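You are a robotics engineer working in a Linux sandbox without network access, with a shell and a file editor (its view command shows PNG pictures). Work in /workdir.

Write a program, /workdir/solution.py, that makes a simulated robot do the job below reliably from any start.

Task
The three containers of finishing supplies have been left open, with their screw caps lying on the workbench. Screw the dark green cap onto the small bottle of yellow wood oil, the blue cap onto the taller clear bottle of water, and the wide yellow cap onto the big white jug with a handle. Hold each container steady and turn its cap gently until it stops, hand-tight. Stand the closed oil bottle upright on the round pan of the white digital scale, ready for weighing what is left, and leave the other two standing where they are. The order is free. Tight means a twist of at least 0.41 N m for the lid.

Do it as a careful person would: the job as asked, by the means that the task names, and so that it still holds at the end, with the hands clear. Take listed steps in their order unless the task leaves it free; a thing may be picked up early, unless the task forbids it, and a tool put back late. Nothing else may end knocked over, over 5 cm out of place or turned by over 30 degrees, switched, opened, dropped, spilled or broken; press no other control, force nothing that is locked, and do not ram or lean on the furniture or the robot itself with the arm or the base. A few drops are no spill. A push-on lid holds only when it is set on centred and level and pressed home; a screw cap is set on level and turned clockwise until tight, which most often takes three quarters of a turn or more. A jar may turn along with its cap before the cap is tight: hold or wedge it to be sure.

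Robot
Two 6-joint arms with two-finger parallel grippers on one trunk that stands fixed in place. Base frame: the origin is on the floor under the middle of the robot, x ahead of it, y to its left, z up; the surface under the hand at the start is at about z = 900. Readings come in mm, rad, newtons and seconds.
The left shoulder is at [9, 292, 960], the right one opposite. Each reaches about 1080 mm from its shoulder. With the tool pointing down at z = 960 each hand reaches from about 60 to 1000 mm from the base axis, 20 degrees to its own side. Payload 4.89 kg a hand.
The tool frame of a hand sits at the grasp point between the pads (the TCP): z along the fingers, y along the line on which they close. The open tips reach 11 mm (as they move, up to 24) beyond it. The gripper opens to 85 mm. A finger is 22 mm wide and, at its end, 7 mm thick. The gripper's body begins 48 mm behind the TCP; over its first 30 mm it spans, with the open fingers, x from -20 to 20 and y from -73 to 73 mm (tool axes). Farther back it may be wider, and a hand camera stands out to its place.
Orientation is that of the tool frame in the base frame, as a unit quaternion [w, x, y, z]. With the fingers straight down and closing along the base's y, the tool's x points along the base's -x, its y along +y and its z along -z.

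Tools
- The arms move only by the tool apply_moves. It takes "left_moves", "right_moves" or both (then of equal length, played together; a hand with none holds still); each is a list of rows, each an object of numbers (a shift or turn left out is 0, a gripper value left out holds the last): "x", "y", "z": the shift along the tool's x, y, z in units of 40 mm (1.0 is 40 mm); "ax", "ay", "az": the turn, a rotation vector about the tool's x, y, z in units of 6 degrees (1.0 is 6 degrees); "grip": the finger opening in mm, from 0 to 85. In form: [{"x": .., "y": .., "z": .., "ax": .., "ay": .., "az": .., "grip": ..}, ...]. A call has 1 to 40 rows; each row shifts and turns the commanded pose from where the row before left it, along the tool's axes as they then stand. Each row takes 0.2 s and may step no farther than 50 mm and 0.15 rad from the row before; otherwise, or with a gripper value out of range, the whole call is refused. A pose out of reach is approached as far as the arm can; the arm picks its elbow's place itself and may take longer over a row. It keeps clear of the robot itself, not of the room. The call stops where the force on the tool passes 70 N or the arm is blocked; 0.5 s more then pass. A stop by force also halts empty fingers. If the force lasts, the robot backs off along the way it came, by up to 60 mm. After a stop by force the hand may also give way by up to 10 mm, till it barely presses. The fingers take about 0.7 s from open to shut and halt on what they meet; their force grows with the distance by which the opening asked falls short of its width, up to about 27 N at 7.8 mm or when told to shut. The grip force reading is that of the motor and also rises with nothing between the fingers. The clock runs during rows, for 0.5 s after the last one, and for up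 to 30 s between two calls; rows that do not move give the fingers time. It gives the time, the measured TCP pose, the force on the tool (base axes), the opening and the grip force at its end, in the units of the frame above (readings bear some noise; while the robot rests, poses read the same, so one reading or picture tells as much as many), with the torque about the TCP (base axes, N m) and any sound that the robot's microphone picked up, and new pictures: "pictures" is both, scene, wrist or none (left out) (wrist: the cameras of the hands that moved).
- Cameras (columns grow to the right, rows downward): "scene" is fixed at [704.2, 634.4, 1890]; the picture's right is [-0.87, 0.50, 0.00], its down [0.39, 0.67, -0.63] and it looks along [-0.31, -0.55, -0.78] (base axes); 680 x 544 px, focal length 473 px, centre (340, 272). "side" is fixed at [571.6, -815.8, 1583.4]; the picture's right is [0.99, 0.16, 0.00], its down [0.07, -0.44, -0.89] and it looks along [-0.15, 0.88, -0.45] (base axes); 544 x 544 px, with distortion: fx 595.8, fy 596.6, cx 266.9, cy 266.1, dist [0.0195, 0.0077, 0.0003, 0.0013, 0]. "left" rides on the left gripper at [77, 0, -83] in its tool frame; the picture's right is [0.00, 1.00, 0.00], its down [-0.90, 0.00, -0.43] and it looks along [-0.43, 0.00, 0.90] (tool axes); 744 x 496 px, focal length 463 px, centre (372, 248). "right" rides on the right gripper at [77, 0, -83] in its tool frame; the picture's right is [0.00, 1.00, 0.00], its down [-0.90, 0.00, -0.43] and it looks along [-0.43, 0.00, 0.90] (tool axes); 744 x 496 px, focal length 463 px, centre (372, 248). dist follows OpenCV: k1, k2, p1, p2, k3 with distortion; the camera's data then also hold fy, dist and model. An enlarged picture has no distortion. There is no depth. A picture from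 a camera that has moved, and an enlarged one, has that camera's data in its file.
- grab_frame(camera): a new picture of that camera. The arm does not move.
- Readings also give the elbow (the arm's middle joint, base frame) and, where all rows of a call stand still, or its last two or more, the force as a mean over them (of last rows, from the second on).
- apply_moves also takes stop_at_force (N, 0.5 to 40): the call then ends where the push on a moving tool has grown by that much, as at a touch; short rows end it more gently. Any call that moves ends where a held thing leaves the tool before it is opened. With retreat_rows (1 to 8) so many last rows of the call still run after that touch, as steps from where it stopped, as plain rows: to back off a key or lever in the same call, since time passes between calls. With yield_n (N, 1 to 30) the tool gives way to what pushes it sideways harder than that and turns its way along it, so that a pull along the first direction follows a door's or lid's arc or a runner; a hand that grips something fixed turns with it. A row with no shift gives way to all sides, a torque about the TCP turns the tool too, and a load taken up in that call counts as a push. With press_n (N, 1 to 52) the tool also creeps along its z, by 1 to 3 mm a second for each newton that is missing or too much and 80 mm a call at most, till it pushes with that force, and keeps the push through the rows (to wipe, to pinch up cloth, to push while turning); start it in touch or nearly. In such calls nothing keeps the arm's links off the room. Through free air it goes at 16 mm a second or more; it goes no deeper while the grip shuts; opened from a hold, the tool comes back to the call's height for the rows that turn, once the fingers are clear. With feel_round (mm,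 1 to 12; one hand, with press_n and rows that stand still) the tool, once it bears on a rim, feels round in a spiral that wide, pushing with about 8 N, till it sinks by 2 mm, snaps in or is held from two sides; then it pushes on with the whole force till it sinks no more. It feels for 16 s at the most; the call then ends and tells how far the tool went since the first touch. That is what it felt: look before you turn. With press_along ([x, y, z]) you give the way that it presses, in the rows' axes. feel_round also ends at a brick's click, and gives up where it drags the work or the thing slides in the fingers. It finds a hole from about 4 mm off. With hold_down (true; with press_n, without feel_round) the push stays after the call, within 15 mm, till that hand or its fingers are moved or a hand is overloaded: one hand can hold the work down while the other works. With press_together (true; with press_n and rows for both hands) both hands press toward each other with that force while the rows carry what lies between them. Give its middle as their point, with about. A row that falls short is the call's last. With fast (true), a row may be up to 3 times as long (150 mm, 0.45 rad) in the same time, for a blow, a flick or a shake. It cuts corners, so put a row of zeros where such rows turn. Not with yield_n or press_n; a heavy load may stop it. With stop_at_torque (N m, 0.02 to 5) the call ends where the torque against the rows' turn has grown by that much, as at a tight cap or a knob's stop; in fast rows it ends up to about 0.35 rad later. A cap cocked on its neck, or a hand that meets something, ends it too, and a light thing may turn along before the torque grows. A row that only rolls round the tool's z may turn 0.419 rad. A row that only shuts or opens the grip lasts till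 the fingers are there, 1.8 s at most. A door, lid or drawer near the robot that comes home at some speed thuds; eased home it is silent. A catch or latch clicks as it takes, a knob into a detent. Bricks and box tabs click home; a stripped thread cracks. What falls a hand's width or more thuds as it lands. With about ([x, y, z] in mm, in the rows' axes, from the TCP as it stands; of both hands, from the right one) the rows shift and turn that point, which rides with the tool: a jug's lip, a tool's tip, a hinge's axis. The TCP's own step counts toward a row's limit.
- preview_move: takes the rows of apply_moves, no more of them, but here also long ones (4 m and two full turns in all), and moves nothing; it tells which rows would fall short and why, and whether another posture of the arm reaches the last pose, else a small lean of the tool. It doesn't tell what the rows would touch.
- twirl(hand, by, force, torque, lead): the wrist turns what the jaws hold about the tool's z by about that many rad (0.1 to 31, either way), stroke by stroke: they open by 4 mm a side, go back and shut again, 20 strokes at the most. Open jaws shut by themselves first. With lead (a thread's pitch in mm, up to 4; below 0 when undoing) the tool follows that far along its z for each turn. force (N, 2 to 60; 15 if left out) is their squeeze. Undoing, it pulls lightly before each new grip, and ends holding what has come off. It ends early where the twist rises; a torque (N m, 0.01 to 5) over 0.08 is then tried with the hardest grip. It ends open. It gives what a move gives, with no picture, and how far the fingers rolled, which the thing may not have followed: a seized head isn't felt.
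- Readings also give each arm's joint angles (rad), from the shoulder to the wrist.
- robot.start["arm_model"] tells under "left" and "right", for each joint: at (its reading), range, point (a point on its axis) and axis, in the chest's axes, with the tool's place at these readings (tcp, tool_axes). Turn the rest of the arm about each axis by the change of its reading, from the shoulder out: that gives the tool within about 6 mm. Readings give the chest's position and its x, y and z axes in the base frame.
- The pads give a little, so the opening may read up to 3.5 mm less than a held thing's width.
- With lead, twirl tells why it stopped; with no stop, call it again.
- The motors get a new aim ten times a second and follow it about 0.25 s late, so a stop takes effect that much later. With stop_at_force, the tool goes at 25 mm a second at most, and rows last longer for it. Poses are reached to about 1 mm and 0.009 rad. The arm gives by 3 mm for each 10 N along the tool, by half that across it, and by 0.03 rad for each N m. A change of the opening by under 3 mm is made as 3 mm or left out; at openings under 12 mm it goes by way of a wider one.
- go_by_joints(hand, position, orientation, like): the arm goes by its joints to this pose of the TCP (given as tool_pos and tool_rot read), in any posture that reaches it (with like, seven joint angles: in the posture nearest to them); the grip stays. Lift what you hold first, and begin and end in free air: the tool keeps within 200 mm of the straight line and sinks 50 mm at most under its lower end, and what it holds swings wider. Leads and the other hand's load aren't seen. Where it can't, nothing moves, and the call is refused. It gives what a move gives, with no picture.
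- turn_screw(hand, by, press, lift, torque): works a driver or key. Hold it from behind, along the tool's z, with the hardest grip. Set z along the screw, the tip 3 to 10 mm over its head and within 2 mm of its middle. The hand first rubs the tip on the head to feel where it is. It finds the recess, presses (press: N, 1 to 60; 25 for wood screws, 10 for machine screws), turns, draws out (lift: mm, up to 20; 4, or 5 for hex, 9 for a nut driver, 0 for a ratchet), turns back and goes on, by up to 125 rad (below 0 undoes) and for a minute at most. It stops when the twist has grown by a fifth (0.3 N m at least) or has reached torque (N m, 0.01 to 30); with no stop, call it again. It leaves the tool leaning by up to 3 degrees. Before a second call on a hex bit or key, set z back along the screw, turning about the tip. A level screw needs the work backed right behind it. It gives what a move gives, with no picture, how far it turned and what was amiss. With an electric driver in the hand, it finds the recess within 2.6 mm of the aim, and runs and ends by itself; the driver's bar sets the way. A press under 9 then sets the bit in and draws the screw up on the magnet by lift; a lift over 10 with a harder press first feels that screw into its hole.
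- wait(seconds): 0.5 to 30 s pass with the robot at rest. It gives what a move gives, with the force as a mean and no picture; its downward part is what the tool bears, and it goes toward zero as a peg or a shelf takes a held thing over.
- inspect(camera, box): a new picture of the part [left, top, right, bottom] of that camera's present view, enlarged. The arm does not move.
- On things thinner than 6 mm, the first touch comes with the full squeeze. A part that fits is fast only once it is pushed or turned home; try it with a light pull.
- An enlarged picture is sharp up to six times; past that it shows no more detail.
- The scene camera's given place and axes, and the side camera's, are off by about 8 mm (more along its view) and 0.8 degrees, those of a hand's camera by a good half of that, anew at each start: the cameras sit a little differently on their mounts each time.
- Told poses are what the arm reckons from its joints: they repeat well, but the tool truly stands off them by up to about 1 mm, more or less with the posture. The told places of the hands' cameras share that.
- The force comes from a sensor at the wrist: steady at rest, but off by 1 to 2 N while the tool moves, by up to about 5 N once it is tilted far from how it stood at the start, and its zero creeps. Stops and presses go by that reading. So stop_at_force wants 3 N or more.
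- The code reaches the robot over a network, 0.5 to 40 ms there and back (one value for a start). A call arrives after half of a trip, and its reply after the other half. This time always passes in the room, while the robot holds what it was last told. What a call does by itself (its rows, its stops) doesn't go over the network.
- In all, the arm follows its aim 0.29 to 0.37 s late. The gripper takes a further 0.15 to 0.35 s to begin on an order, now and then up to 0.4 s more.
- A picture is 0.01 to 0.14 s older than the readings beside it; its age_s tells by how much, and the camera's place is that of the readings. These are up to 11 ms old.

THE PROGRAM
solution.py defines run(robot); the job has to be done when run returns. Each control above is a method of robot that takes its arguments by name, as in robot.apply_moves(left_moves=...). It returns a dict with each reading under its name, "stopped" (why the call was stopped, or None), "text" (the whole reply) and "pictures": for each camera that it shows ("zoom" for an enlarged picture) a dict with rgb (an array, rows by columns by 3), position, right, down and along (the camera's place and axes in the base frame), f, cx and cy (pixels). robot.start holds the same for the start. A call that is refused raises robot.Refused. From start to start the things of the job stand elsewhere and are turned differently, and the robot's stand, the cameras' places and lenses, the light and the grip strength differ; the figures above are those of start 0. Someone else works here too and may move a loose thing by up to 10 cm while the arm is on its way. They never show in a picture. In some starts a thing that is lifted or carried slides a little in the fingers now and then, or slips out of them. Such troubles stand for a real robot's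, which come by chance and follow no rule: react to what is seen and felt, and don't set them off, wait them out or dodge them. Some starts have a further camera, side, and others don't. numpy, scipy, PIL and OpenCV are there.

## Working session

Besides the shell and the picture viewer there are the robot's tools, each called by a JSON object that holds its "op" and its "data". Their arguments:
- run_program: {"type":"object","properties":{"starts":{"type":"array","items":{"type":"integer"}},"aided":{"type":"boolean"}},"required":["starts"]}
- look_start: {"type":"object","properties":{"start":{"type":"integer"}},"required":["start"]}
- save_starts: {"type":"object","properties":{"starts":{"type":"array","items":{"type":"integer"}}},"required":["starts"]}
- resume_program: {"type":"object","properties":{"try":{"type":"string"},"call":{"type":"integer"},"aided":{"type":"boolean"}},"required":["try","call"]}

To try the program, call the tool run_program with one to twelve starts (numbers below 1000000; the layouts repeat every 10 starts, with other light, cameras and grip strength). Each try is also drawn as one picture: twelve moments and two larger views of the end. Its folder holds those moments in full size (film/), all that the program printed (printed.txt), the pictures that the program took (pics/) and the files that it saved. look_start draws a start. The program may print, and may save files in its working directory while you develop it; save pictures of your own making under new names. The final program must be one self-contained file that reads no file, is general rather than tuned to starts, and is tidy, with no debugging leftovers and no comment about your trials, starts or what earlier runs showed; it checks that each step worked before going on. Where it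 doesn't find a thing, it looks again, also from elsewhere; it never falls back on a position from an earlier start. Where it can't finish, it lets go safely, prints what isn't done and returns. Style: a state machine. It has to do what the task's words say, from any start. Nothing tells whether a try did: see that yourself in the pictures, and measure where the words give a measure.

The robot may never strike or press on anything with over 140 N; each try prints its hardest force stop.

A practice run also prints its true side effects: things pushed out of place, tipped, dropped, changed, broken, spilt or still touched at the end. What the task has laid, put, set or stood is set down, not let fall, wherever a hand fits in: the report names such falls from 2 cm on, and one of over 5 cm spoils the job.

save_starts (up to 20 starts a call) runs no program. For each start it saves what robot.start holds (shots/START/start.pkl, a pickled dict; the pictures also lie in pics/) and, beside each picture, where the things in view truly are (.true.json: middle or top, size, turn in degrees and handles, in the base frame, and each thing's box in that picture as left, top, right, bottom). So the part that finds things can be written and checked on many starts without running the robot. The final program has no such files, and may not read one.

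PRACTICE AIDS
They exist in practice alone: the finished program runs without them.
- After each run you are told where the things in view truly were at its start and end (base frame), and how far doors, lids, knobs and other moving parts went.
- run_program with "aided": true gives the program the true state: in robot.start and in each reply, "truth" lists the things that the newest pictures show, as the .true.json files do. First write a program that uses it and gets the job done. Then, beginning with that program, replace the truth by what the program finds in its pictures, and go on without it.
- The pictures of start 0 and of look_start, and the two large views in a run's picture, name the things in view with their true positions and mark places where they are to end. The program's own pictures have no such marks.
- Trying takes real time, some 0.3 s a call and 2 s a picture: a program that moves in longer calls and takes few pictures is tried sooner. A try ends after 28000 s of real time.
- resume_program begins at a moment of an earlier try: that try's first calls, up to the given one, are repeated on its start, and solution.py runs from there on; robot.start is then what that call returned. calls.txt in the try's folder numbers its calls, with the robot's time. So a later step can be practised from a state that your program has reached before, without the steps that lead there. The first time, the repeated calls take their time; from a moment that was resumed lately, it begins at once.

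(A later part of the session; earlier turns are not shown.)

```bash
cd /workdir/dev; cat > logs.py <<'E'
import pickle,glob,cv2,numpy as np
def load(run):
    L=pickle.load(open(glob.glob(f'/workdir/runs/{run}*/log.pkl')[0],'rb'))
    for v in L: v['rgb']=cv2.imdecode(v['png'],1)[:,:,::-1].copy()
    return L
E
python3 - <<'E'
from logs import *
L=load('011')
seen={}
for i,v in enumerate(L[:40]):
    if i>6: print(i,v['clock'],v['hand'],v['where'][2:4],v['pose'][0].round(),[(t['centre'],t['yaw']) for t in v['truth'] if t['name']=='lid'])
for v in L:
    for t in v['truth']: seen[t['name']]=(t.get('centre'),t.get('size'))
print(seen)
E
grep -n "tighten\|set_cap\|set_down\|carry" ../runs/011_start0/trace.txt | cut -c1-170 | head -60
```

```text
7 33.8 right ['run', 'run'] [ 330. -330. 1350.] [([330.0, 270.0, 908.0], -90.0)]
8 34.7 left ['choose', 'run'] [ 330.  330. 1350.] [([330.0, 270.0, 908.0], -90.0)]
9 35.6 right ['choose', 'run'] [ 330. -331. 1350.] [([330.0, 270.0, 908.0], -90.0)]
10 38.7 left ['choose', 'run'] [ 420.  130. 1350.] []
11 46.6 right ['choose', 'run'] [ 420. -129. 1351.] [([330.0, 270.0, 908.0], -90.0)]
12 52.7 left ['choose', 'run'] [ 560.  301. 1350.] []
13 55.7 right ['choose', 'run'] [ 560. -300. 1350.] []
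14 58.6 left ['choose', 'run'] [ 560.  130. 1349.] []
15 65.1 right ['choose', 'run'] [ 560. -131. 1350.] [([330.0, 270.0, 908.0], -90.0)]
16 81.0 right ['fetch_cap', 'run'] [ 330.  270. 1000.] [([330.0, 270.0, 908.0], -90.0), ([300.0, 50.0, 908.0], -90.0)]
17 83.8 right ['fetch_cap', 'run'] [330. 270. 948.] [([330.0, 270.0, 908.0], -90.0), ([300.0, 50.0, 908.0], -90.0)]
18 88.3 right ['run', 'run'] [330. 269. 926.] [([330.0, 269.0, 908.0], -90.0), ([300.0, 50.0, 908.0], -90.0)]
19 95.2 right ['ready_hold', 'steady_container'] [ 439.   78. 1126.] [([439.0, 79.0, 1109.0], -105.0), ([300.0, 50.0, 908.0], -90.0), ([300.0, -200.0, 911.0], -90.0)]
20 99.6 right ['ready_hold', 'steady_container'] [ 438.   78. 1126.] [([438.0, 78.0, 1108.0], -105.0), ([300.0, 50.0, 908.0], -90.0), ([300.0, -200.0, 911.0], -90.0)]
21 106.2 right ['set_cap', 'run'] [ 438.   78. 1126.] [([438.0, 78.0, 1108.0], -105.0), ([300.0, 50.0, 908.0], -90.0), ([300.0, -200.0, 911.0], -90.0)]
22 165.1 right ['let_go', 'run'] [ 439.   78. 1128.] [([438.0, 78.0, 1043.0], 10.0), ([300.0, 50.0, 908.0], -90.0), ([300.0, -200.0, 911.0], -90.0)]
23 176.8 left ['choose', 'run'] [ 330.  330. 1350.] [([438.0, 78.0, 1043.0], 10.0)]
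24 177.8 right ['choose', 'run'] [ 330. -330. 1351.] [([438.0, 78.0, 1043.0], 10.0)]
25 181.2 left ['choose', 'run'] [ 419.  130. 1350.] [([438.0, 78.0, 1043.0], 10.0)]
26 187.4 right ['choose', 'run'] [ 420. -130. 1350.] [([438.0, 78.0, 1043.0], 10.0)]
27 193.6 left ['choose', 'run'] [ 560.  300. 1349.] [([438.0, 78.0, 1043.0], 10.0)]
28 196.5 right ['choose', 'run'] [ 560. -300. 1350.] [([438.0, 78.0, 1043.0], 10.0)]
29 199.1 left ['choose', 'run'] [ 560.  131. 1349.] [([438.0, 78.0, 1043.0], 10.0)]
30 205.5 right ['choose', 'run'] [ 560. -130. 1349.] [([438.0, 78.0, 1043.0], 10.0)]
31 226.7 right ['ready_hold', 'take_bottle'] [ 438.   78. 1127.] [([438.0, 78.0, 1043.0], 10.0), ([300.0, 50.0, 908.0], -90.0), ([300.0, -200.0, 911.0], -90.0)]
32 231.3 right ['ready_hold', 'take_bottle'] [ 438.   78. 1127.] [([438.0, 78.0, 1043.0], 10.0), ([300.0, 50.0, 908.0], -90.0), ([300.0, -200.0, 911.0], -90.0)]
33 244.4 left ['run', 'run'] [445.  79. 988.] [([440.0, 79.0, 1059.0], 9.0), ([300.0, 50.0, 908.0], -90.0), ([300.0, -200.0, 911.0], -90.0)]
34 246.8 left ['run', 'run'] [522. 123. 988.] [([520.0, 128.0, 1060.0], -56.0), ([300.0, 50.0, 908.0], -90.0), ([300.0, -200.0, 911.0], -90.0)]
35 249.3 left ['run', 'run'] [595. 171. 988.] [([598.0, 177.0, 1060.0], -121.0), ([300.0, 50.0, 908.0], -90.0)]
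36 250.6 left ['run', 'run'] [ 595.  173. 1020.] [([599.0, 178.0, 1092.0], -120.0), ([300.0, 50.0, 908.0], -90.0)]
37 254.2 left ['run', 'run'] [ 778.  287. 1021.] [([782.0, 293.0, 1093.0], -120.0)]
38 268.3 left ['choose', 'run'] [ 331.  330. 1350.] []
39 269.2 right ['choose', 'run'] [ 330. -330. 1350.] []
{'bottle of wood oil': ([780.0, 293.0, 1012.0], [60.0, 60.0, 148.0]), 'bottle of clean water': ([426.0, -52.0, 994.0], [74.0, 74.0, 188.0]), 'deionised water jug': ([477.0, -200.0, 1034.0], [170.0, 118.0, 268.0]), 'scale pan': (None, [100.0, 100.0]), 'lid': ([780.0, 293.0, 1081.0], [34.0, 34.0, 16.0]), 'blue scale tare button': ([651.0, 288.0, 929.0], None), 'pink scale power button': ([660.0, 314.0, 929.0], None), 'blue six-sided coaster': ([515.0, 530.0, 905.0], [95.0, 83.0, 11.0]), 'purple pendant blank': ([480.0, 635.0, 904.0], [49.0, 49.0, 8.0]), 'white digital scale': ([741.0, 306.0, 919.0], [162.0, 251.0, 38.0]), 'sanding block': ([640.0, 565.0, 915.0], [110.0, 62.0, 30.0]), 'crumpled red sweet wrapper': ([832.0, 184.0, 904.0], [32.0, 18.0, 7.0]), 'green resin and wood plaque': ([780.0, -174.0, 907.0], [110.0, 197.0, 14.0]), 'mixing cup': ([770.0, 550.0, 936.0], [78.0, 78.0, 71.0]), 'measuring jug': ([790.0, 710.0, 962.0], [148.0, 100.0, 125.0])}
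62:107.7 r travel<set_cap n4 p[439.1, 77.8, 1134.1] q6 -0.52 F[0.3, 0.2, 0.0] T-0.04 w33.2/26.5  
63:108.5 r move<travel<set_cap n1 p[439.1, 77.8, 1134.0] q6 -0.529 F[0.8, 0.0, -0.4] T-0.02 w33.2/26.9  
64:111.2 r move<set_cap n6 p[439.2, 77.9, 1082.3] q6 -0.522 F[0.8, -0.5, 0.2] T-0.01 w33.2/26.4  
65:113.8 r lower<set_cap n10 p[438.9, 78.2, 1064.0] q6 -0.52 F[0.6, -0.5, 1.2] T-0.02 w33.2/26.4 stopped in row 10 (right hand): the force on the tool changed by as much 
66:116.3 r tighten n9 p[438.8, 77.9, 1063.3] q6 0.522 F[0.2, -0.7, 4.7] T0.02 w33.2/27.1  
67:117.7 r grip<tighten n1 p[438.9, 77.9, 1063.3] q6 0.522 F[0.5, 0.0, -0.3] T-0.02 w46.4/0.1  
68:118.5 r tighten n1 p[438.9, 77.9, 1063.3] q6 0.522 F[0.5, -0.3, -0.4] T-0.02 w46.4/0.0  
69:121.0 r move<tighten n9 p[438.8, 77.9, 1063.4] q6 -0.525 F[0.8, -0.1, 0.2] T0.01 w46.4/0.1  
70:122.8 r grip<tighten n1 p[438.9, 77.8, 1063.4] q6 -0.527 F[1.3, -0.2, 0.3] T0.01 w33.2/27.1  
71:125.2 r tighten n9 p[438.9, 78.0, 1062.7] q6 0.524 F[0.2, -0.5, 4.2] T0.02 w33.2/27.4  
72:126.8 r grip<tighten n1 p[438.9, 77.9, 1062.7] q6 0.524 F[0.6, 0.0, 0.5] T-0.02 w46.4/0.1  
73:127.7 r tighten n1 p[438.9, 77.9, 1062.8] q6 0.524 F[0.6, -0.1, 0.2] T-0.01 w46.4/0.2  
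74:130.1 r move<tighten n9 p[438.8, 78.0, 1062.6] q6 -0.525 F[0.3, 0.4, 0.6] T-0.02 w46.4/0.0  
75:131.3 r grip<tighten n1 p[438.9, 78.0, 1062.7] q6 -0.525 F[1.0, 0.4, 1.0] T-0.02 w33.7/27.3  
76:133.7 r tighten n9 p[438.9, 78.2, 1062.0] q6 0.524 F[1.0, -0.6, 4.3] T0.03 w33.7/27.0  
77:135.4 r grip<tighten n1 p[438.8, 78.1, 1062.0] q6 0.522 F[0.7, -0.3, 0.0] T0.0 w45.5/0.1  
78:136.2 r tighten n1 p[438.8, 78.1, 1062.0] q6 0.522 F[0.8, -0.2, 0.1] T0.0 w45.5/0.1  
79:138.6 r move<tighten n9 p[439.0, 77.9, 1061.4] q6 -0.517 F[0.9, 0.0, 0.5] T-0.03 w45.5/0.0  
80:140.0 r grip<tighten n1 p[439.0, 77.9, 1061.5] q6 -0.52 F[1.1, -0.1, 0.3] T-0.03 w33.2/27.0  
81:142.4 r tighten n9 p[439.0, 78.2, 1060.9] q6 0.518 F[-0.3, -1.3, 6.7] T0.0 w33.2/27.0  
82:144.1 r grip<tighten n1 p[438.9, 78.2, 1061.0] q6 0.518 F[0.3, -0.1, 0.1] T-0.03 w46.4/0.1  
83:144.9 r tighten n1 p[439.0, 78.1, 1061.0] q6 0.518 F[0.4, 0.2, 0.2] T-0.02 w46.4/0.0  
84:147.3 r move<tighten n9 p[439.0, 78.1, 1060.4] q6 -0.517 F[0.6, 0.2, 0.1] T-0.01 w46.4/0.1  
85:149.2 r grip<tighten n1 p[438.9, 78.1, 1060.4] q6 -0.515 F[0.5, 0.4, 0.2] T-0.01 w33.2/27.1  
86:150.4 r tighten n9 p[439.0, 78.0, 1060.3] q6 -0.283 F[1.2, 0.0, 0.7] T-0.25 w33.2/26.5 stopped in row 4 (right hand): the torque grew by the amount asked; the commande
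87:151.2 r tighten n1 p[438.8, 78.1, 1060.2] q6 -0.258 F[0.3, 0.4, 3.3] T0.23 w33.2/27.1  
88:152.1 r tighten n1 p[438.8, 78.1, 1060.2] q6 -0.216 F[0.6, -0.1, 2.7] T0.29 w33.2/27.0  
89:152.9 r tighten n1 p[438.8, 78.1, 1060.2] q6 -0.178 F[0.9, 0.0, 2.7] T0.31 w33.2/25.8  
90:153.7 r tighten n1 p[438.8, 78.1, 1060.2] q6 -0.133 F[0.7, -0.3, 3.1] T0.36 w33.2/27.1  
91:154.5 r tighten n1 p[438.8, 78.1, 1060.1] q6 -0.091 F[0.6, -0.3, 3.1] T0.32 w33.2/26.9  
92:155.3 r tighten n1 p[438.8, 78.1, 1060.1] q6 -0.052 F[1.2, -0.3, 2.9] T0.42 w33.2/26.7  
93:156.2 r tighten n1 p[438.8, 78.1, 1060.1] q6 -0.014 F[0.8, -0.3, 3.1] T0.44 w33.2/26.9  
94:157.0 r tighten n1 p[438.8, 78.1, 1060.1] q6 0.03 F[1.3, -0.4, 2.7] T0.44 w33.2/26.8  
95:157.8 r tighten n1 p[438.8, 78.1, 1060.0] q6 0.068 F[1.0, 0.0, 2.5] T0.53 w32.8/26.1  
96:158.6 r tighten n1 p[439.0, 78.2, 1060.0] q6 0.106 F[0.6, 0.0, 2.7] T0.68 w32.8/26.9  
137:242.3 r travel<carry_bottle n18 p[328.4, -329.7, 1349.5] q6 -0.175 F[1.2, 0.0, 0.0] T-0.02 w85.1/0.0  
138:243.1 r move<travel<carry_bottle n1 p[329.5, -330.4, 1349.4] q6 -0.157 F[1.0, 0.2, -0.2] T-0.02 w85.1/0.1  
139:244.4 l move<carry_bottle n2 p[445.3, 78.7, 987.8] q6 0.279 F[1.7, -0.8, 0.6] T-0.13 w59.6/26.4  
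140:246.8 l move<carry_bottle n9 p[522.4, 122.6, 988.5] q6 -0.29 F[-2.7, -0.6, -0.2] T-0.27 w59.6/27.0  
141:249.3 l move<carry_bottle n9 p[594.9, 171.3, 988.1] q6 -1.553 F[-4.5, 0.2, -2.9] T-0.46 w59.6/26.6  
142:250.6 l move<carry_bottle n3 p[594.8, 173.0, 1020.4] q6 -1.545 F[-4.0, 0.9, -3.0] T-0.44 w59.6/26.8  
143:254.2 l move<carry_bottle n15 p[778.1, 287.3, 1021.3] q6 -1.998 F[-4.5, 0.4, -2.8] T-0.43 w59.6/26.7  
144:256.3 l lower<set_down n9 p[777.7, 286.8, 1010.3] q6 -1.997 F[-4.0, 0.5, -0.7] T-0.4 w59.6/26.6 stopped in row 8 (left hand): the force on the tool changed by as much
145:257.5 l grip<let_go_of_container<set_down n1 p[777.7, 286.9, 1010.3] q6 -1.997 F[-4.1, 0.4, -0.4] T-0.41 w85.1/0.1  
146:259.8 l move<let_go_of_container<set_down n8 p[746.0, 232.4, 1056.5] q6 -1.855 F[-4.3, 0.3, -1.7] T-0.42 w85.1/0.0  
147:260.6 r move<travel<rest<set_down n1 p[330.0, -330.2, 1350.4] q6 -0.175 F[0.6, -0.1, 0.2] T0.01 w85.1/0.1  
148:264.3 l travel<rest<set_down n15 p[605.0, 300.6, 1200.6] q6 -0.209 F[-2.1, 0.7, -0.4] T-0.14 w85.1/0.0  
149:266.7 l travel<rest<set_down n9 p[330.7, 329.9, 1351.0] q6 -0.171 F[0.8, -0.3, -0.1] T-0.03 w85.1/0.0  
150:267.5 l move<travel<rest<set_down n1 p[329.9, 330.4, 1350.2] q6 -0.173 F[0.4, -0.7, -0.3] T-0.01 w85.1/0.0  
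```

```bash
cd /workdir/dev; ls -la; wc -l p*.py; cat p1_model.py
```

```text
total 132
drwxr-xr-x 2 agent agent  4096 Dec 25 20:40 .
drwxr-xr-x 8 agent agent  4096 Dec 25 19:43 ..
-rw-r--r-- 1 agent agent  2090 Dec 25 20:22 dbg.py
-rw-r--r-- 1 agent agent   849 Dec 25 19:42 e1.py
-rw-r--r-- 1 agent agent   660 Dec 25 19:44 e2.py
-rw-r--r-- 1 agent agent  1051 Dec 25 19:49 e3.py
-rw-r--r-- 1 agent agent   732 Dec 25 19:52 e4.py
-rw-r--r-- 1 agent agent   491 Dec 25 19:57 e5.py
-rw-r--r-- 1 agent agent   711 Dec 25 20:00 e6.py
-rw-r--r-- 1 agent agent  2020 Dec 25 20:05 e7.py
-rw-r--r-- 1 agent agent   371 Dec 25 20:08 e8.py
-rw-r--r-- 1 agent agent   585 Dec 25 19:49 kin.py
-rw-r--r-- 1 agent agent   206 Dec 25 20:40 logs.py
-rw-r--r-- 1 agent agent   512 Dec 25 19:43 mont.py
-rw-r--r-- 1 agent agent  1069 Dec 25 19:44 ortho.py
-rw-r--r-- 1 agent agent  9822 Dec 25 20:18 p1_model.py
-rw-r--r-- 1 agent agent 16737 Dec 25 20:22 p2_plan.py
-rw-r--r-- 1 agent agent  1218 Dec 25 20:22 p3_truth.py
-rw-r--r-- 1 agent agent  5234 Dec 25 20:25 p4_hands.py
-rw-r--r-- 1 agent agent 15561 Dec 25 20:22 p5_job.py
-rw-r--r-- 1 agent agent  1877 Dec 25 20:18 tplan.py
-rw-r--r-- 1 agent agent   460 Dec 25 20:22 tplan2.py
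-rw-r--r-- 1 agent agent  2996 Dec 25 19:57 xlib.py
  216 p1_model.py
  307 p2_plan.py
   19 p3_truth.py
  105 p4_hands.py
  339 p5_job.py
  986 total
"""Screw the caps onto the oil bottle, the water bottle and the jug, then stand the oil on the scale.

One hand holds a container while the other sets its cap on and turns it to its stop.
Things are found in the hand cameras' pictures, and every move is checked against a model
of both arms and of what stands on the bench. Lengths are in mm, in the base frame.
"""
import heapq
import itertools
from dataclasses import dataclass

import cv2
import numpy as np
from scipy.optimize import least_squares
from scipy.spatial.distance import cdist
from scipy.spatial.transform import Rotation

HANDS = ("left", "right")
UP = np.array([0.0, 0.0, 1.0])
BENCH = 900.0
OPEN = 85.0


class Setback(Exception):
    """A step did not work out; the job goes on from a safe state."""


# ---------------------------------------------------------------- the things of the job

@dataclass(eq=False)
class Thing:
    """Something on the bench. Each block is (offset along it, half length, half width, rounding, top)."""
    name: str
    radius: float
    height: float
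    blocks: tuple
    xy: np.ndarray = None
    foot: float = BENCH
    yaw: float = 0.0

    def at(self, height):
        return np.array([*self.xy, self.foot + height])

    def spot(self, along, across, height):
        return self.at(height) + turn(self.yaw) @ [along, across, 0.0]


@dataclass(eq=False)
class Cap(Thing):
    colour: str = ""
    depth: float = 0.0       # how far it sinks over the neck before the thread takes
    stop_twist: float = 0.0  # a twist (N m) that only the thread's end stop gives


@dataclass(eq=False)
class Container(Thing):
    cap: Cap = None
    mark: tuple = ()         # radius and height of the circle by which its neck is seen
    grip_heights: tuple = ()
    twist: float = 0.0       # what its cap has been tightened to (N m)
    closed: bool = False


def round_blocks(*steps):
    return tuple((0.0, 0.0, 0.0, radius, top) for radius, top in steps)


def make_things():
    """The oil bottle, the water bottle, the jug and the scale, not yet located."""
    green = Cap("dark green cap", 17, 16, round_blocks((17, 16)), colour="green", depth=9.5, stop_twist=0.58)
    blue = Cap("blue cap", 17, 16, round_blocks((17, 16)), colour="blue", depth=9.5, stop_twist=0.58)
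    yellow = Cap("yellow cap", 24, 22, round_blocks((24, 22)), colour="yellow", depth=15.5, stop_twist=0.92)
    oil = Container("oil bottle", 30, 148, round_blocks((30, 104), (25, 116), (17, 152)),
                    cap=green, mark=(15.2, 131.0), grip_heights=(58, 72))
    water = Container("water bottle", 37, 188, round_blocks((37, 138), (31, 149), (24, 160), (17, 192)),
                      cap=blue, mark=(15.2, 171.0), grip_heights=(85, 105))
    jug = Container("jug", 12, 268, ((-28, 42, 44, 15, 210), (-14, 38, 30, 15, 226), (0, 0, 0, 38, 246),
                                     (0, 0, 0, 24, 272), (50, 20, 44, 15, 142), (48, 21, 0, 12, 232)),
                    cap=yellow, mark=(21.0, 268.0), grip_heights=(180,))
    scale = Thing("scale", 74, 37, round_blocks((165, 38)))
    return oil, water, jug, scale


HANDLE_OFFSET = 69.0  # from the jug's neck to the upright bar of its handle
CAP_GRASP = 25.5      # height of the TCP over the rim of a cap that it holds


# ---------------------------------------------------------------- poses and the arms' model

def turn(yaw):
    return Rotation.from_rotvec(yaw * UP).as_matrix()


def aimed(azimuth, dip, camera_up=False):
    """Tool axes with the fingers pointing toward azimuth, dipped below the level, closing level."""
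    z = turn(azimuth) @ [np.cos(dip), 0.0, -np.sin(dip)]
    y = turn(azimuth) @ [0.0, -1.0 if camera_up else 1.0, 0.0]
    return np.column_stack([np.cross(y, z), y, z])


def downward(azimuth):
    """Tool axes with the fingers straight down and the camera looking toward azimuth."""
    return aimed(azimuth, np.pi / 2)


def other(hand):
    return HANDS[1 - HANDS.index(hand)]


def hand_spheres(opening):
    """The gripper as rows of x, y, z, radius in the tool frame; the first PADS of them are its pads."""
    tip = np.interp(opening, [0, 34, 48, 60, 74, 85], [24, 23, 21.5, 19, 15, 11])
    half = opening / 2
    rows = [(x, side * (half + 6.5), tip - back, 7)
            for side in (-1, 1) for x in (-4.5, 4.5) for back in (6, 15, 25, 35)]
    for side, t in itertools.product((-1, 1), np.linspace(0, 1, 4)):
        outer = (1 - t) * np.array([half + 22, tip - 52]) + t * np.array([53 + 0.12 * opening, -63 - 0.3 * opening])
        inner = (1 - t) * np.array([half + 7, tip - 45]) + t * np.array([13, -80])
        rows += [(0, side * outer[0], outer[1], 14)] + [(x, side * inner[0], inner[1], 9) for x in (-11, 11)]
    rows += [(x, y, -60, 12) for x in (-8, 8) for y in (-15, 0, 15)]
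    rows += [(0, -18, -84, 26), (0, 18, -84, 26), (0, 0, -118, 39), (0, 0, -145, 40)]
    rows += [(82, 0, -100, 22), (55, 0, -115, 10)]
    rows += [(-42, y, z, 15) for y in (-7, 7) for z in (-94, -114)]
    return np.array(rows, float)


PADS = 16
HAND = len(hand_spheres(OPEN))


class Arm:
    """Kinematics of one arm, elbow up and wrist unflipped; the left is the mirror image of the right."""
    UPPER, FORE, SIDEWAYS, WRIST, TOOL = 425.0, 392.0, 134.0, 100.0, 242.0
    # Swinging outward any farther would bring the shoulder to the bench's edge.
    LOW = np.array([-0.36, -0.75, 0.30, -1.05, 0.33, -2.95])
    HIGH = np.array([1.60, 1.45, 2.70, 4.60, 2.80, 2.95])
    LEVERS = np.array([900.0, 900.0, 600.0, 350.0, 300.0, 110.0])

    def __init__(self, hand, start):
        self.mirror = np.array([1.0, -1.0 if hand == "left" else 1.0, 1.0])
        self.base = (np.array(start["chest position"]) + start["arm_model"][hand]["point"][0]) * self.mirror

    def links(self, joints):
        """For rows of joint angles: the TCPs, the tool axes and the links as (from, to, radius, count)."""
        swing, lift, elbow, pitch, bend, roll = np.atleast_2d(joints).T[:, :, None]
        ahead = np.cos(swing) * [1, 0, 0] + np.sin(swing) * [0, 1, 0]
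        inward = np.cross(UP, ahead)
        upper = np.sin(lift) * ahead + np.cos(lift) * UP
        fore = np.sin(lift + elbow) * ahead + np.cos(lift + elbow) * UP
        link = np.cos(lift + elbow - pitch) * ahead - np.sin(lift + elbow - pitch) * UP
        z = np.cos(bend) * inward + np.sin(bend) * np.cross(inward, link)
        x = -np.cos(roll) * link - np.sin(roll) * np.cross(z, link)
        knee = self.base + self.UPPER * upper
        wrist1 = knee + self.FORE * fore
        wrist2 = wrist1 + self.SIDEWAYS * inward
        wrist3 = wrist2 + self.WRIST * link
        links = [(wrist3 - 25 * z, wrist3 + 70 * z, 42, 4),
                 (wrist2 - 22 * link, wrist2 + 55 * link, 44, 3),
                 (wrist1, wrist1 + 90 * inward, 45, 4),
                 (knee + 7 * inward + 45 * fore, wrist1 + 7 * inward - 40 * fore, 44, 8),
                 (knee, knee + 160 * inward, 62, 4),
                 (self.base + 138 * inward + 110 * upper, knee + 138 * inward - 50 * upper, 54, 6)]
        axes = np.stack([x, np.cross(z, x), z], axis=2) * np.outer(self.mirror, self.mirror)
        return (wrist3 + self.TOOL * z) * self.mirror, axes, links

    def spheres(self, joints, opening, load=()):
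        """Centres (one set for each row of joints) and radii: the hand, 11 of the wrist, 18 of the arm, the load."""
        tcp, axes, links = self.links(joints)
        carried = np.vstack([hand_spheres(opening), *load])
        placed = tcp[:, None] + carried[:, :3] @ axes.transpose(0, 2, 1)
        along = [np.linspace(a, b, count, axis=1) * self.mirror for a, b, _, count in links]
        radii = [np.full(count, radius) for _, _, radius, count in links]
        return (np.concatenate([placed[:, :HAND], *along, placed[:, HAND:]], axis=1),
                np.concatenate([carried[:HAND, 3], *radii, carried[HAND:, 3]]))

    def joints(self, position, axes):
        """The joint angles for a tool pose, or None where it is out of reach."""
        x, z = axes[:, 0] * self.mirror, axes[:, 2] * self.mirror
        wrist3 = position * self.mirror - self.TOOL * z - self.base
        distance = np.hypot(*wrist3[:2])
        if distance < 1.5 * self.SIDEWAYS:
            return None
        swing = np.arctan2(wrist3[1], wrist3[0]) - np.arcsin(self.SIDEWAYS / distance)
        ahead = np.array([np.cos(swing), np.sin(swing), 0.0])
        bend = np.arccos(np.clip(z[1] * ahead[0] - z[0] * ahead[1], -1, 1))
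        slope = np.arctan2(-z @ ahead, -z[2])
        link = np.cos(slope) * ahead - np.sin(slope) * UP
        wrist1 = wrist3 - self.WRIST * link
        out, up = wrist1 @ ahead, wrist1[2]
        cosine = (out ** 2 + up ** 2 - self.UPPER ** 2 - self.FORE ** 2) / (2 * self.UPPER * self.FORE)
        elbow = np.arccos(np.clip(cosine, -1, 1))
        lift = np.arctan2(out, up) - np.arctan2(self.FORE * np.sin(elbow), self.UPPER + self.FORE * np.cos(elbow))
        roll = np.arctan2(-x @ np.cross(z, link), -x @ link)
        joints = np.array([swing, lift, elbow, lift + elbow - slope, bend, roll])
        return joints if np.all((joints >= self.LOW) & (joints <= self.HIGH)) else None


def poses_between(start, end, count):
    """count poses on the straight way from one pose to another, both included."""
    twist = Rotation.from_matrix(start[1].T @ end[1]).as_rotvec()
    return [(start[0] + t * (end[0] - start[0]), start[1] @ Rotation.from_rotvec(t * twist).as_matrix())
            for t in np.linspace(0, 1, count)]


def separation(start, end):
    """Distance and angle between two poses."""
    return np.linalg.norm(end[0] - start[0]), Rotation.from_matrix(start[1].T @ end[1]).magnitude()


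def raised(pose, height):
    return pose[0] + height * UP, pose[1]


def backed(pose, distance):
    return pose[0] - distance * pose[1][:, 2], pose[1]
```

```bash
cd /workdir/dev; cat p2_plan.py
```

```text
# ---------------------------------------------------------------- planning

ROOMY = 25.0  # clearance for travelling
SNUG = 4.0    # least clearance for slow, straight moves
WATCH_HEIGHT = 70.0
CAMERA = np.array([77.0, 0.0, -83.0])
ROLLS = np.radians(np.arange(-165, 166, 15))
MAST = np.array([(-90, 0, z, 40) for z in range(900, 1450, 50)] + [(-65, 0, 1510, 135)], float)


def comfort(room):
    """A score for a clearance: the first millimetres count most."""
    return 25 * (1 - np.exp(-room / 15))


@dataclass
class Hold:
    """How a hand takes a container: it comes along its z from ready to pose, then grips or presses."""
    hand: str
    pose: tuple
    ready: tuple
    opening: float
    closed: float  # the opening while it holds; 0 for a press with shut fingers
    score: float


@dataclass
class Capping:
    """Which hand turns the cap, between which two angles of its wrist, and how the other holds."""
    hand: str
    first_roll: float
    last_roll: float
    hold: Hold
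    score: float


class Planner:
    """Knows where the arms and the things are, and finds grips and ways between them."""

    def __init__(self, start, things, scale):
        self.arms = {hand: Arm(hand, start) for hand in HANDS}
        self.things = things
        self.scale = scale
        self.random = np.random.default_rng(0)

    def rest(self, hand):
        return np.array([330.0, 330.0 if hand == "left" else -330.0, 1350.0]), downward(0.0)

    def blocks(self, things):
        """Rows of x, y, yaw, half length, half width, rounding and top."""
        return np.array([(*thing.spot(offset, 0, 0)[:2], thing.yaw, length, width, rounding, thing.foot + top)
                         for thing in things if thing.xy is not None
                         for offset, length, width, rounding, top in thing.blocks]).reshape(-1, 7)

    def back_of_bench(self):
        """The wall, and the strip before it to either side of the scale where odds and ends stand."""
        if self.scale.xy is None:
            return np.empty((0, 7))
        x, y = self.scale.xy
        return np.array([(x + 600, y, 0, 490, 3000, 0, 3000),
                         (x + 430, y + 1200, 0, 500, 1000, 0, BENCH + 330),
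                         (x + 430, y - 1500, 0, 500, 1000, 0, BENCH + 110)], float)

    @staticmethod
    def gaps(centres, radii, blocks):
        """For each sphere, its distance from the nearest block."""
        x, y, yaw, length, width, rounding, top = blocks.T
        dx, dy = centres[..., :1] - x, centres[..., 1:2] - y
        u = np.abs(dx * np.cos(yaw) + dy * np.sin(yaw)) - length
        v = np.abs(dy * np.cos(yaw) - dx * np.sin(yaw)) - width
        side = np.hypot(np.maximum(u, 0), np.maximum(v, 0)) - rounding
        above = centres[..., 2:] - top
        distance = np.hypot(np.maximum(side, 0), np.maximum(above, 0)) + np.minimum(np.maximum(side, above), 0)
        return distance.min(axis=-1, initial=1e3) - radii

    @staticmethod
    def apart(first, second):
        """For each set of the first spheres, the least gap to the second ones."""
        (centres, radii), (others, other_radii) = first, second
        gaps = (cdist(centres.reshape(-1, 3), others.reshape(-1, 3)) - other_radii).min(axis=1)
        return (gaps.reshape(centres.shape[:2]) - radii).min(axis=1)

    def clearance(self, hand, joints, opening, load=(), partner=None, touching=None):
        """For each row of joints, the least gap to anything; the pads and the load may meet touching."""
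        centres, radii = spheres = self.arms[hand].spheres(joints, opening, load)
        body, arm = slice(PADS, HAND + 29), slice(HAND + 11, HAND + 29)
        blocks = np.vstack([self.blocks(t for t in self.things if t is not touching), self.back_of_bench()])
        gaps = self.gaps(centres, radii, blocks)
        headroom = centres[..., 2] - radii - BENCH
        headroom[:, PADS:HAND] -= 14
        headroom[:, HAND:HAND + 29] -= 30
        if touching is None:
            gaps = np.minimum(gaps, headroom)
        else:
            near = self.gaps(centres[:, body], radii[body], self.blocks([touching])) + 8
            gaps[:, body] = np.minimum(gaps[:, body], np.minimum(near, headroom[:, body]))
        own = np.linalg.norm(centres[:, :HAND, None] - centres[:, None, arm], axis=3) - radii[:HAND, None] - radii[arm]
        least = np.min([gaps.min(axis=1), own.min(axis=(1, 2)), self.apart(spheres, (MAST[:, :3], MAST[:, 3]))], axis=0)
        return least if partner is None else np.minimum(least, self.apart(spheres, partner))

    def along(self, hand, poses, opening, **context):
        """The least clearance on straight moves through these poses; -inf where the arm can't follow."""
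        way = [poses[0]]
        for start, end in zip(poses, poses[1:]):
            distance, angle = separation(start, end)
            way += poses_between(start, end, 2 + int(max(distance / 25, angle / 0.12)))[1:]
        joints = []
        for pose in way:
            joints.append(self.arms[hand].joints(*pose))
            if joints[-1] is None or np.abs(joints[-1] - joints[-2:][0]).max() > 0.6:
                return -np.inf
        return self.clearance(hand, np.array(joints), opening, **context).min()

    def free_height(self, hand, pose, opening, **context):
        """How far straight above a pose the hand has room to travel."""
        best = (-np.inf, 0)
        for height in range(0, 400, 20):
            room = self.along(hand, [raised(pose, height)], opening, **context)
            if room >= ROOMY:
                return height
            if height and room < min(best[0], 0):
                break
            best = max(best, (room - 0.01 * height, height))
        return best[1]

    def route(self, hand, start, goal, opening, **context):
        """Joint angles to pass through from start to goal (a lazy search over a few way points), or None."""
        arm = self.arms[hand]
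        margin = min(ROOMY, self.clearance(hand, [start, goal], opening, **context).min()) - 3
        ends = [(tcp, axes) for tcp, axes in zip(*arm.links([start, goal])[:2])]
        hints = [arm.joints(*pose) for pose in [self.rest(hand)] + [raised(e, h) for e in ends for h in (70, 150, 260)]]
        mixed = start + self.random.random((150, 1)) * (goal - start)
        scattered = mixed + self.random.normal([0, -0.3, 0, 0, 0, 0], [0.3, 0.3, 0.35, 0.4, 0.3, 0.5], (150, 6))
        extra = np.clip([q for q in hints if q is not None] + list(scattered), arm.LOW, arm.HIGH)
        nodes = np.vstack([start, goal, extra[self.clearance(hand, extra, opening, **context) > margin + 5][:45]])
        cost = cdist(nodes * arm.LEVERS, nodes * arm.LEVERS) + 50
        queue, reached = [(0.0, 0.0, (0,))], set()
        while queue:
            _, spent, path = heapq.heappop(queue)
            if path[-1] in reached:
                continue
            if len(path) > 1:
                a, b = nodes[list(path[-2:])]
                steps = np.linspace(a, b, 3 + int(np.abs(b - a) @ arm.LEVERS / 30))
                if any(self.clearance(hand, part, opening, **context).min() < margin for part in (steps[3::6], steps)
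                       if len(part)):
                    continue
            if path[-1] == 1:
                return nodes[list(path)]
            reached.add(path[-1])
            for node in set(range(len(nodes))) - reached:
                total = spent + cost[path[-1], node]
                heapq.heappush(queue, (total + cost[node, 1], total, path + (node,)))
        return None

    def parked(self, hand):
        return self.arms[hand].spheres(self.arms[hand].joints(*self.rest(hand)), OPEN)

    def ease(self, hand, joints):
        """A score that is high for a posture near the resting one and well inside the joints' ranges."""
        slack = min(np.minimum(joints - Arm.LOW, Arm.HIGH - joints).min(), 0.25)
        return 30 * slack - np.abs(joints - self.arms[hand].joints(*self.rest(hand))) @ [2, 1, 1, 2, 1, 1]

    def cap_grasps(self, hand, cap, leans=(0,)):
        """Poses for taking a cap off the bench, as (score, pose), the best first."""
        found = []
        for lean, azimuth in itertools.product(np.radians(leans), np.radians(range(0, 360, 15))):
            for camera_up in (False, True) if lean else (False,):
                axes = aimed(azimuth, np.pi / 2 - lean, camera_up)
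                pose = cap.at(9.5 + 7 * np.sin(lean)) - 16 * axes[:, 2], axes
                room = self.along(hand, [pose, backed(pose, 80)], 2 * cap.radius + 18, touching=cap,
                                  partner=self.parked(other(hand)))
                if room >= SNUG:
                    found.append((comfort(room) - 2 * abs(self.arms[hand].joints(*pose)[5]) - 10 * lean, pose))
        return sorted(found, key=lambda item: -item[0])

    def grip_poses(self, container):
        """Side grips on a bottle's body or on the jug's handle."""
        is_jug = container.cap.colour == "yellow"
        for azimuth, dip, height, camera_up in itertools.product(
                np.radians(range(0, 360, 10)), np.radians((20, 28, 36)), container.grip_heights, (False, True)):
            axes = aimed(azimuth, dip, camera_up)
            if not is_jug:
                short = max(0.0, container.radius + 4 - 48 * np.cos(dip) + 20 * np.sin(dip))
                if short < 11:
                    yield container.at(height) - short * (turn(azimuth) @ [1, 0, 0]), axes
            elif np.cos(azimuth - container.yaw) < -0.4:
                yield container.spot(HANDLE_OFFSET, 0, height) - 8 * axes[:, 2], axes

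    def press_poses(self, jug):
        """Poses that put the shut fingertips on the jug's sloping shoulder, opposite its handle."""
        for azimuth, dip, across, camera_up in itertools.product(
                np.radians(range(0, 360, 10)), np.radians((35, 45, 55)), (-18, 0, 18), (False, True)):
            axes = aimed(azimuth, dip, camera_up)
            if np.cos(azimuth - jug.yaw) > -0.6:
                yield jug.spot(-64, across, 227) - 22 * axes[:, 2], axes

    def holds(self, hand, container):
        """Ways for this hand to hold a container where it stands, the best first."""
        is_jug = container.cap.colour == "yellow"
        opening = 46.0 if is_jug else OPEN
        options = [(pose, backed(pose, container.radius + 48), opening, 2 * container.radius)
                   for pose in self.grip_poses(container)]
        if is_jug:
            options += [(pose, raised(backed(pose, 30), 25), 0.0, 0.0) for pose in self.press_poses(container)]
        found = []
        for pose, ready, opening, closed in options:
            joints = self.arms[hand].joints(*pose)
            if joints is None or self.clearance(hand, joints, opening, touching=container)[0] < SNUG:
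                continue
            room = min(self.along(hand, [pose, ready], opening, touching=container),
                       self.along(hand, [ready, raised(ready, 60)], opening))
            if room >= SNUG:
                score = comfort(room) + self.ease(hand, joints) + (8 if closed else 0)
                found.append(Hold(hand, pose, ready, opening, closed, score))
        return sorted(found, key=lambda hold: -hold.score)

    def over_neck(self, hand, container, roll, height=0.0):
        """The pose that holds the cap this high over its seat, with the wrist at this angle; None out of reach."""
        position = container.at(container.height - container.cap.depth + CAP_GRASP + height)
        joints = next((q for q in (self.arms[hand].joints(position, downward(a)) for a in (0, 1)) if q is not None), None)
        if joints is None:
            return None
        return position, self.arms[hand].links([*joints[:5], roll])[1][0]

    def capping(self, container, hands=HANDS):
        """The best way to hold this container and turn its cap, or None."""
        plans = []
        for hand in hands:
            if self.over_neck(hand, container, 0.0, WATCH_HEIGHT) is None:
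                continue
            opening = 2 * container.cap.radius + 12
            joints = np.array([self.arms[hand].joints(*self.over_neck(hand, container, roll)) for roll in ROLLS])
            alone = self.clearance(hand, joints, opening, touching=container)
            spheres = self.arms[hand].spheres(joints, opening)
            for hold in self.holds(other(hand), container)[:60]:
                holder = self.arms[hold.hand]
                room = np.minimum(alone, self.apart(spheres, holder.spheres(holder.joints(*hold.pose), hold.closed)) - 4)
                for steps in (4, 6, 8):
                    for first in range(len(ROLLS) - steps):
                        least = room[first:first + steps + 1].min()
                        ends = ROLLS[[first, first + steps]]
                        if least >= SNUG:
                            score = hold.score + comfort(least) + steps / 2 - abs(ends.mean())
                            plans.append(Capping(hand, *(ends[::-1] if hand == "left" else ends), hold, score))
        return max(plans, key=lambda plan: plan.score, default=None)

    def viewpoint(self, hand, thing, target, opening, load=(), partner=None):
        """A pose from which the hand's camera has a close and open view of a point on a thing, or None."""
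        best = (-np.inf, None)
        blocks = self.blocks(t for t in self.things if t is not thing)
        stations = ((0, 95), (20, 130), (60, 170)) + (() if load else ((150, 210), (260, 260), (380, 300)))
        for (back, height), azimuth in itertools.product(stations, np.radians(range(0, 360, 15))):
            pose = target + turn(azimuth) @ [-back, 0, height], downward(azimuth)
            joints = self.arms[hand].joints(*pose)
            if joints is None:
                continue
            room = self.clearance(hand, joints, opening, load, partner)[0]
            ray = np.linspace(target, pose[0] + pose[1] @ CAMERA, 14)[None, 1:], np.linspace(thing.radius, 5, 13)
            sight = min(self.gaps(*ray, blocks).min(), self.apart(ray, partner)[0])
            score = min(room, ROOMY + 5) + 2 * min(sight, 8) - 0.08 * (back + height) + self.ease(hand, joints)
            if room >= 15 and score > best[0]:
                best = (score, pose)
        return best[1]

    def carry_way(self, hold, bottle, partner):
        """Upright poses that take a held bottle low over the bench, up beside the scale and over its pan."""
        axes, foot = hold.pose[1], bottle.at(0)
        load = [(*(axes.T @ (bottle.at(height) - hold.pose[0])), bottle.radius + 3) for height in range(30, 150, 25)]
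        over = self.scale.at(self.scale.height + 12)
        toward = np.arctan2(*(foot - over)[1::-1])
        ways = []
        for swing, side, detour in itertools.product(np.radians((0, -25, 25, -50, 50, -90, 90, -130, 130)),
                                                     (0, 0.5, -0.5, 1.0, -1.0), (0, 90, -90, 170, -170)):
            beside = over + turn(toward + side) @ [215, 0, 0]
            middle = (foot + beside) / 2 + turn(toward) @ [0, detour, 0]
            low = bottle.foot + 16
            stops = [(foot[:2], low, 0), (middle[:2], low, 0.5), (beside[:2], low, 1),
                     (beside[:2], over[2], 1), (over[:2], over[2], 1)]
            poses = [(np.array([*xy, z]) + turn(t * swing) @ (hold.pose[0] - foot), turn(t * swing) @ axes)
                     for xy, z, t in stops]
            end = raised(poses[-1], -12)
            room = self.along(hold.hand, [end, backed(end, 90)], OPEN, partner=partner, touching=bottle)
            if room >= SNUG:
                room = min(room, self.along(hold.hand, poses, hold.closed, load=load, partner=partner, touching=bottle))
            if room >= SNUG:
                ease = self.ease(hold.hand, self.arms[hold.hand].joints(*end))
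                ways.append((comfort(room) + ease - 2 * abs(swing) - 2 * abs(side) - 0.02 * abs(detour), poses))
                if len(ways) >= 8:
                    break
        return max(ways, key=lambda way: way[0], default=None)

    def carrying(self, bottle):
        """The best side grip with which a hand can take the bottle to the scale, or None."""
        plans = []
        for hand in HANDS:
            if np.linalg.norm(self.scale.xy - (self.arms[hand].base * self.arms[hand].mirror)[:2]) > 1020:
                continue
            for hold in self.holds(hand, bottle)[:40:2]:
                way = self.carry_way(hold, bottle, self.parked(other(hand)))
                if way is not None:
                    plans.append((hold.score + way[0], hold))
                if len(plans) >= 6:
                    break
        return max(plans, key=lambda plan: plan[0], default=(0, None))[1]
```

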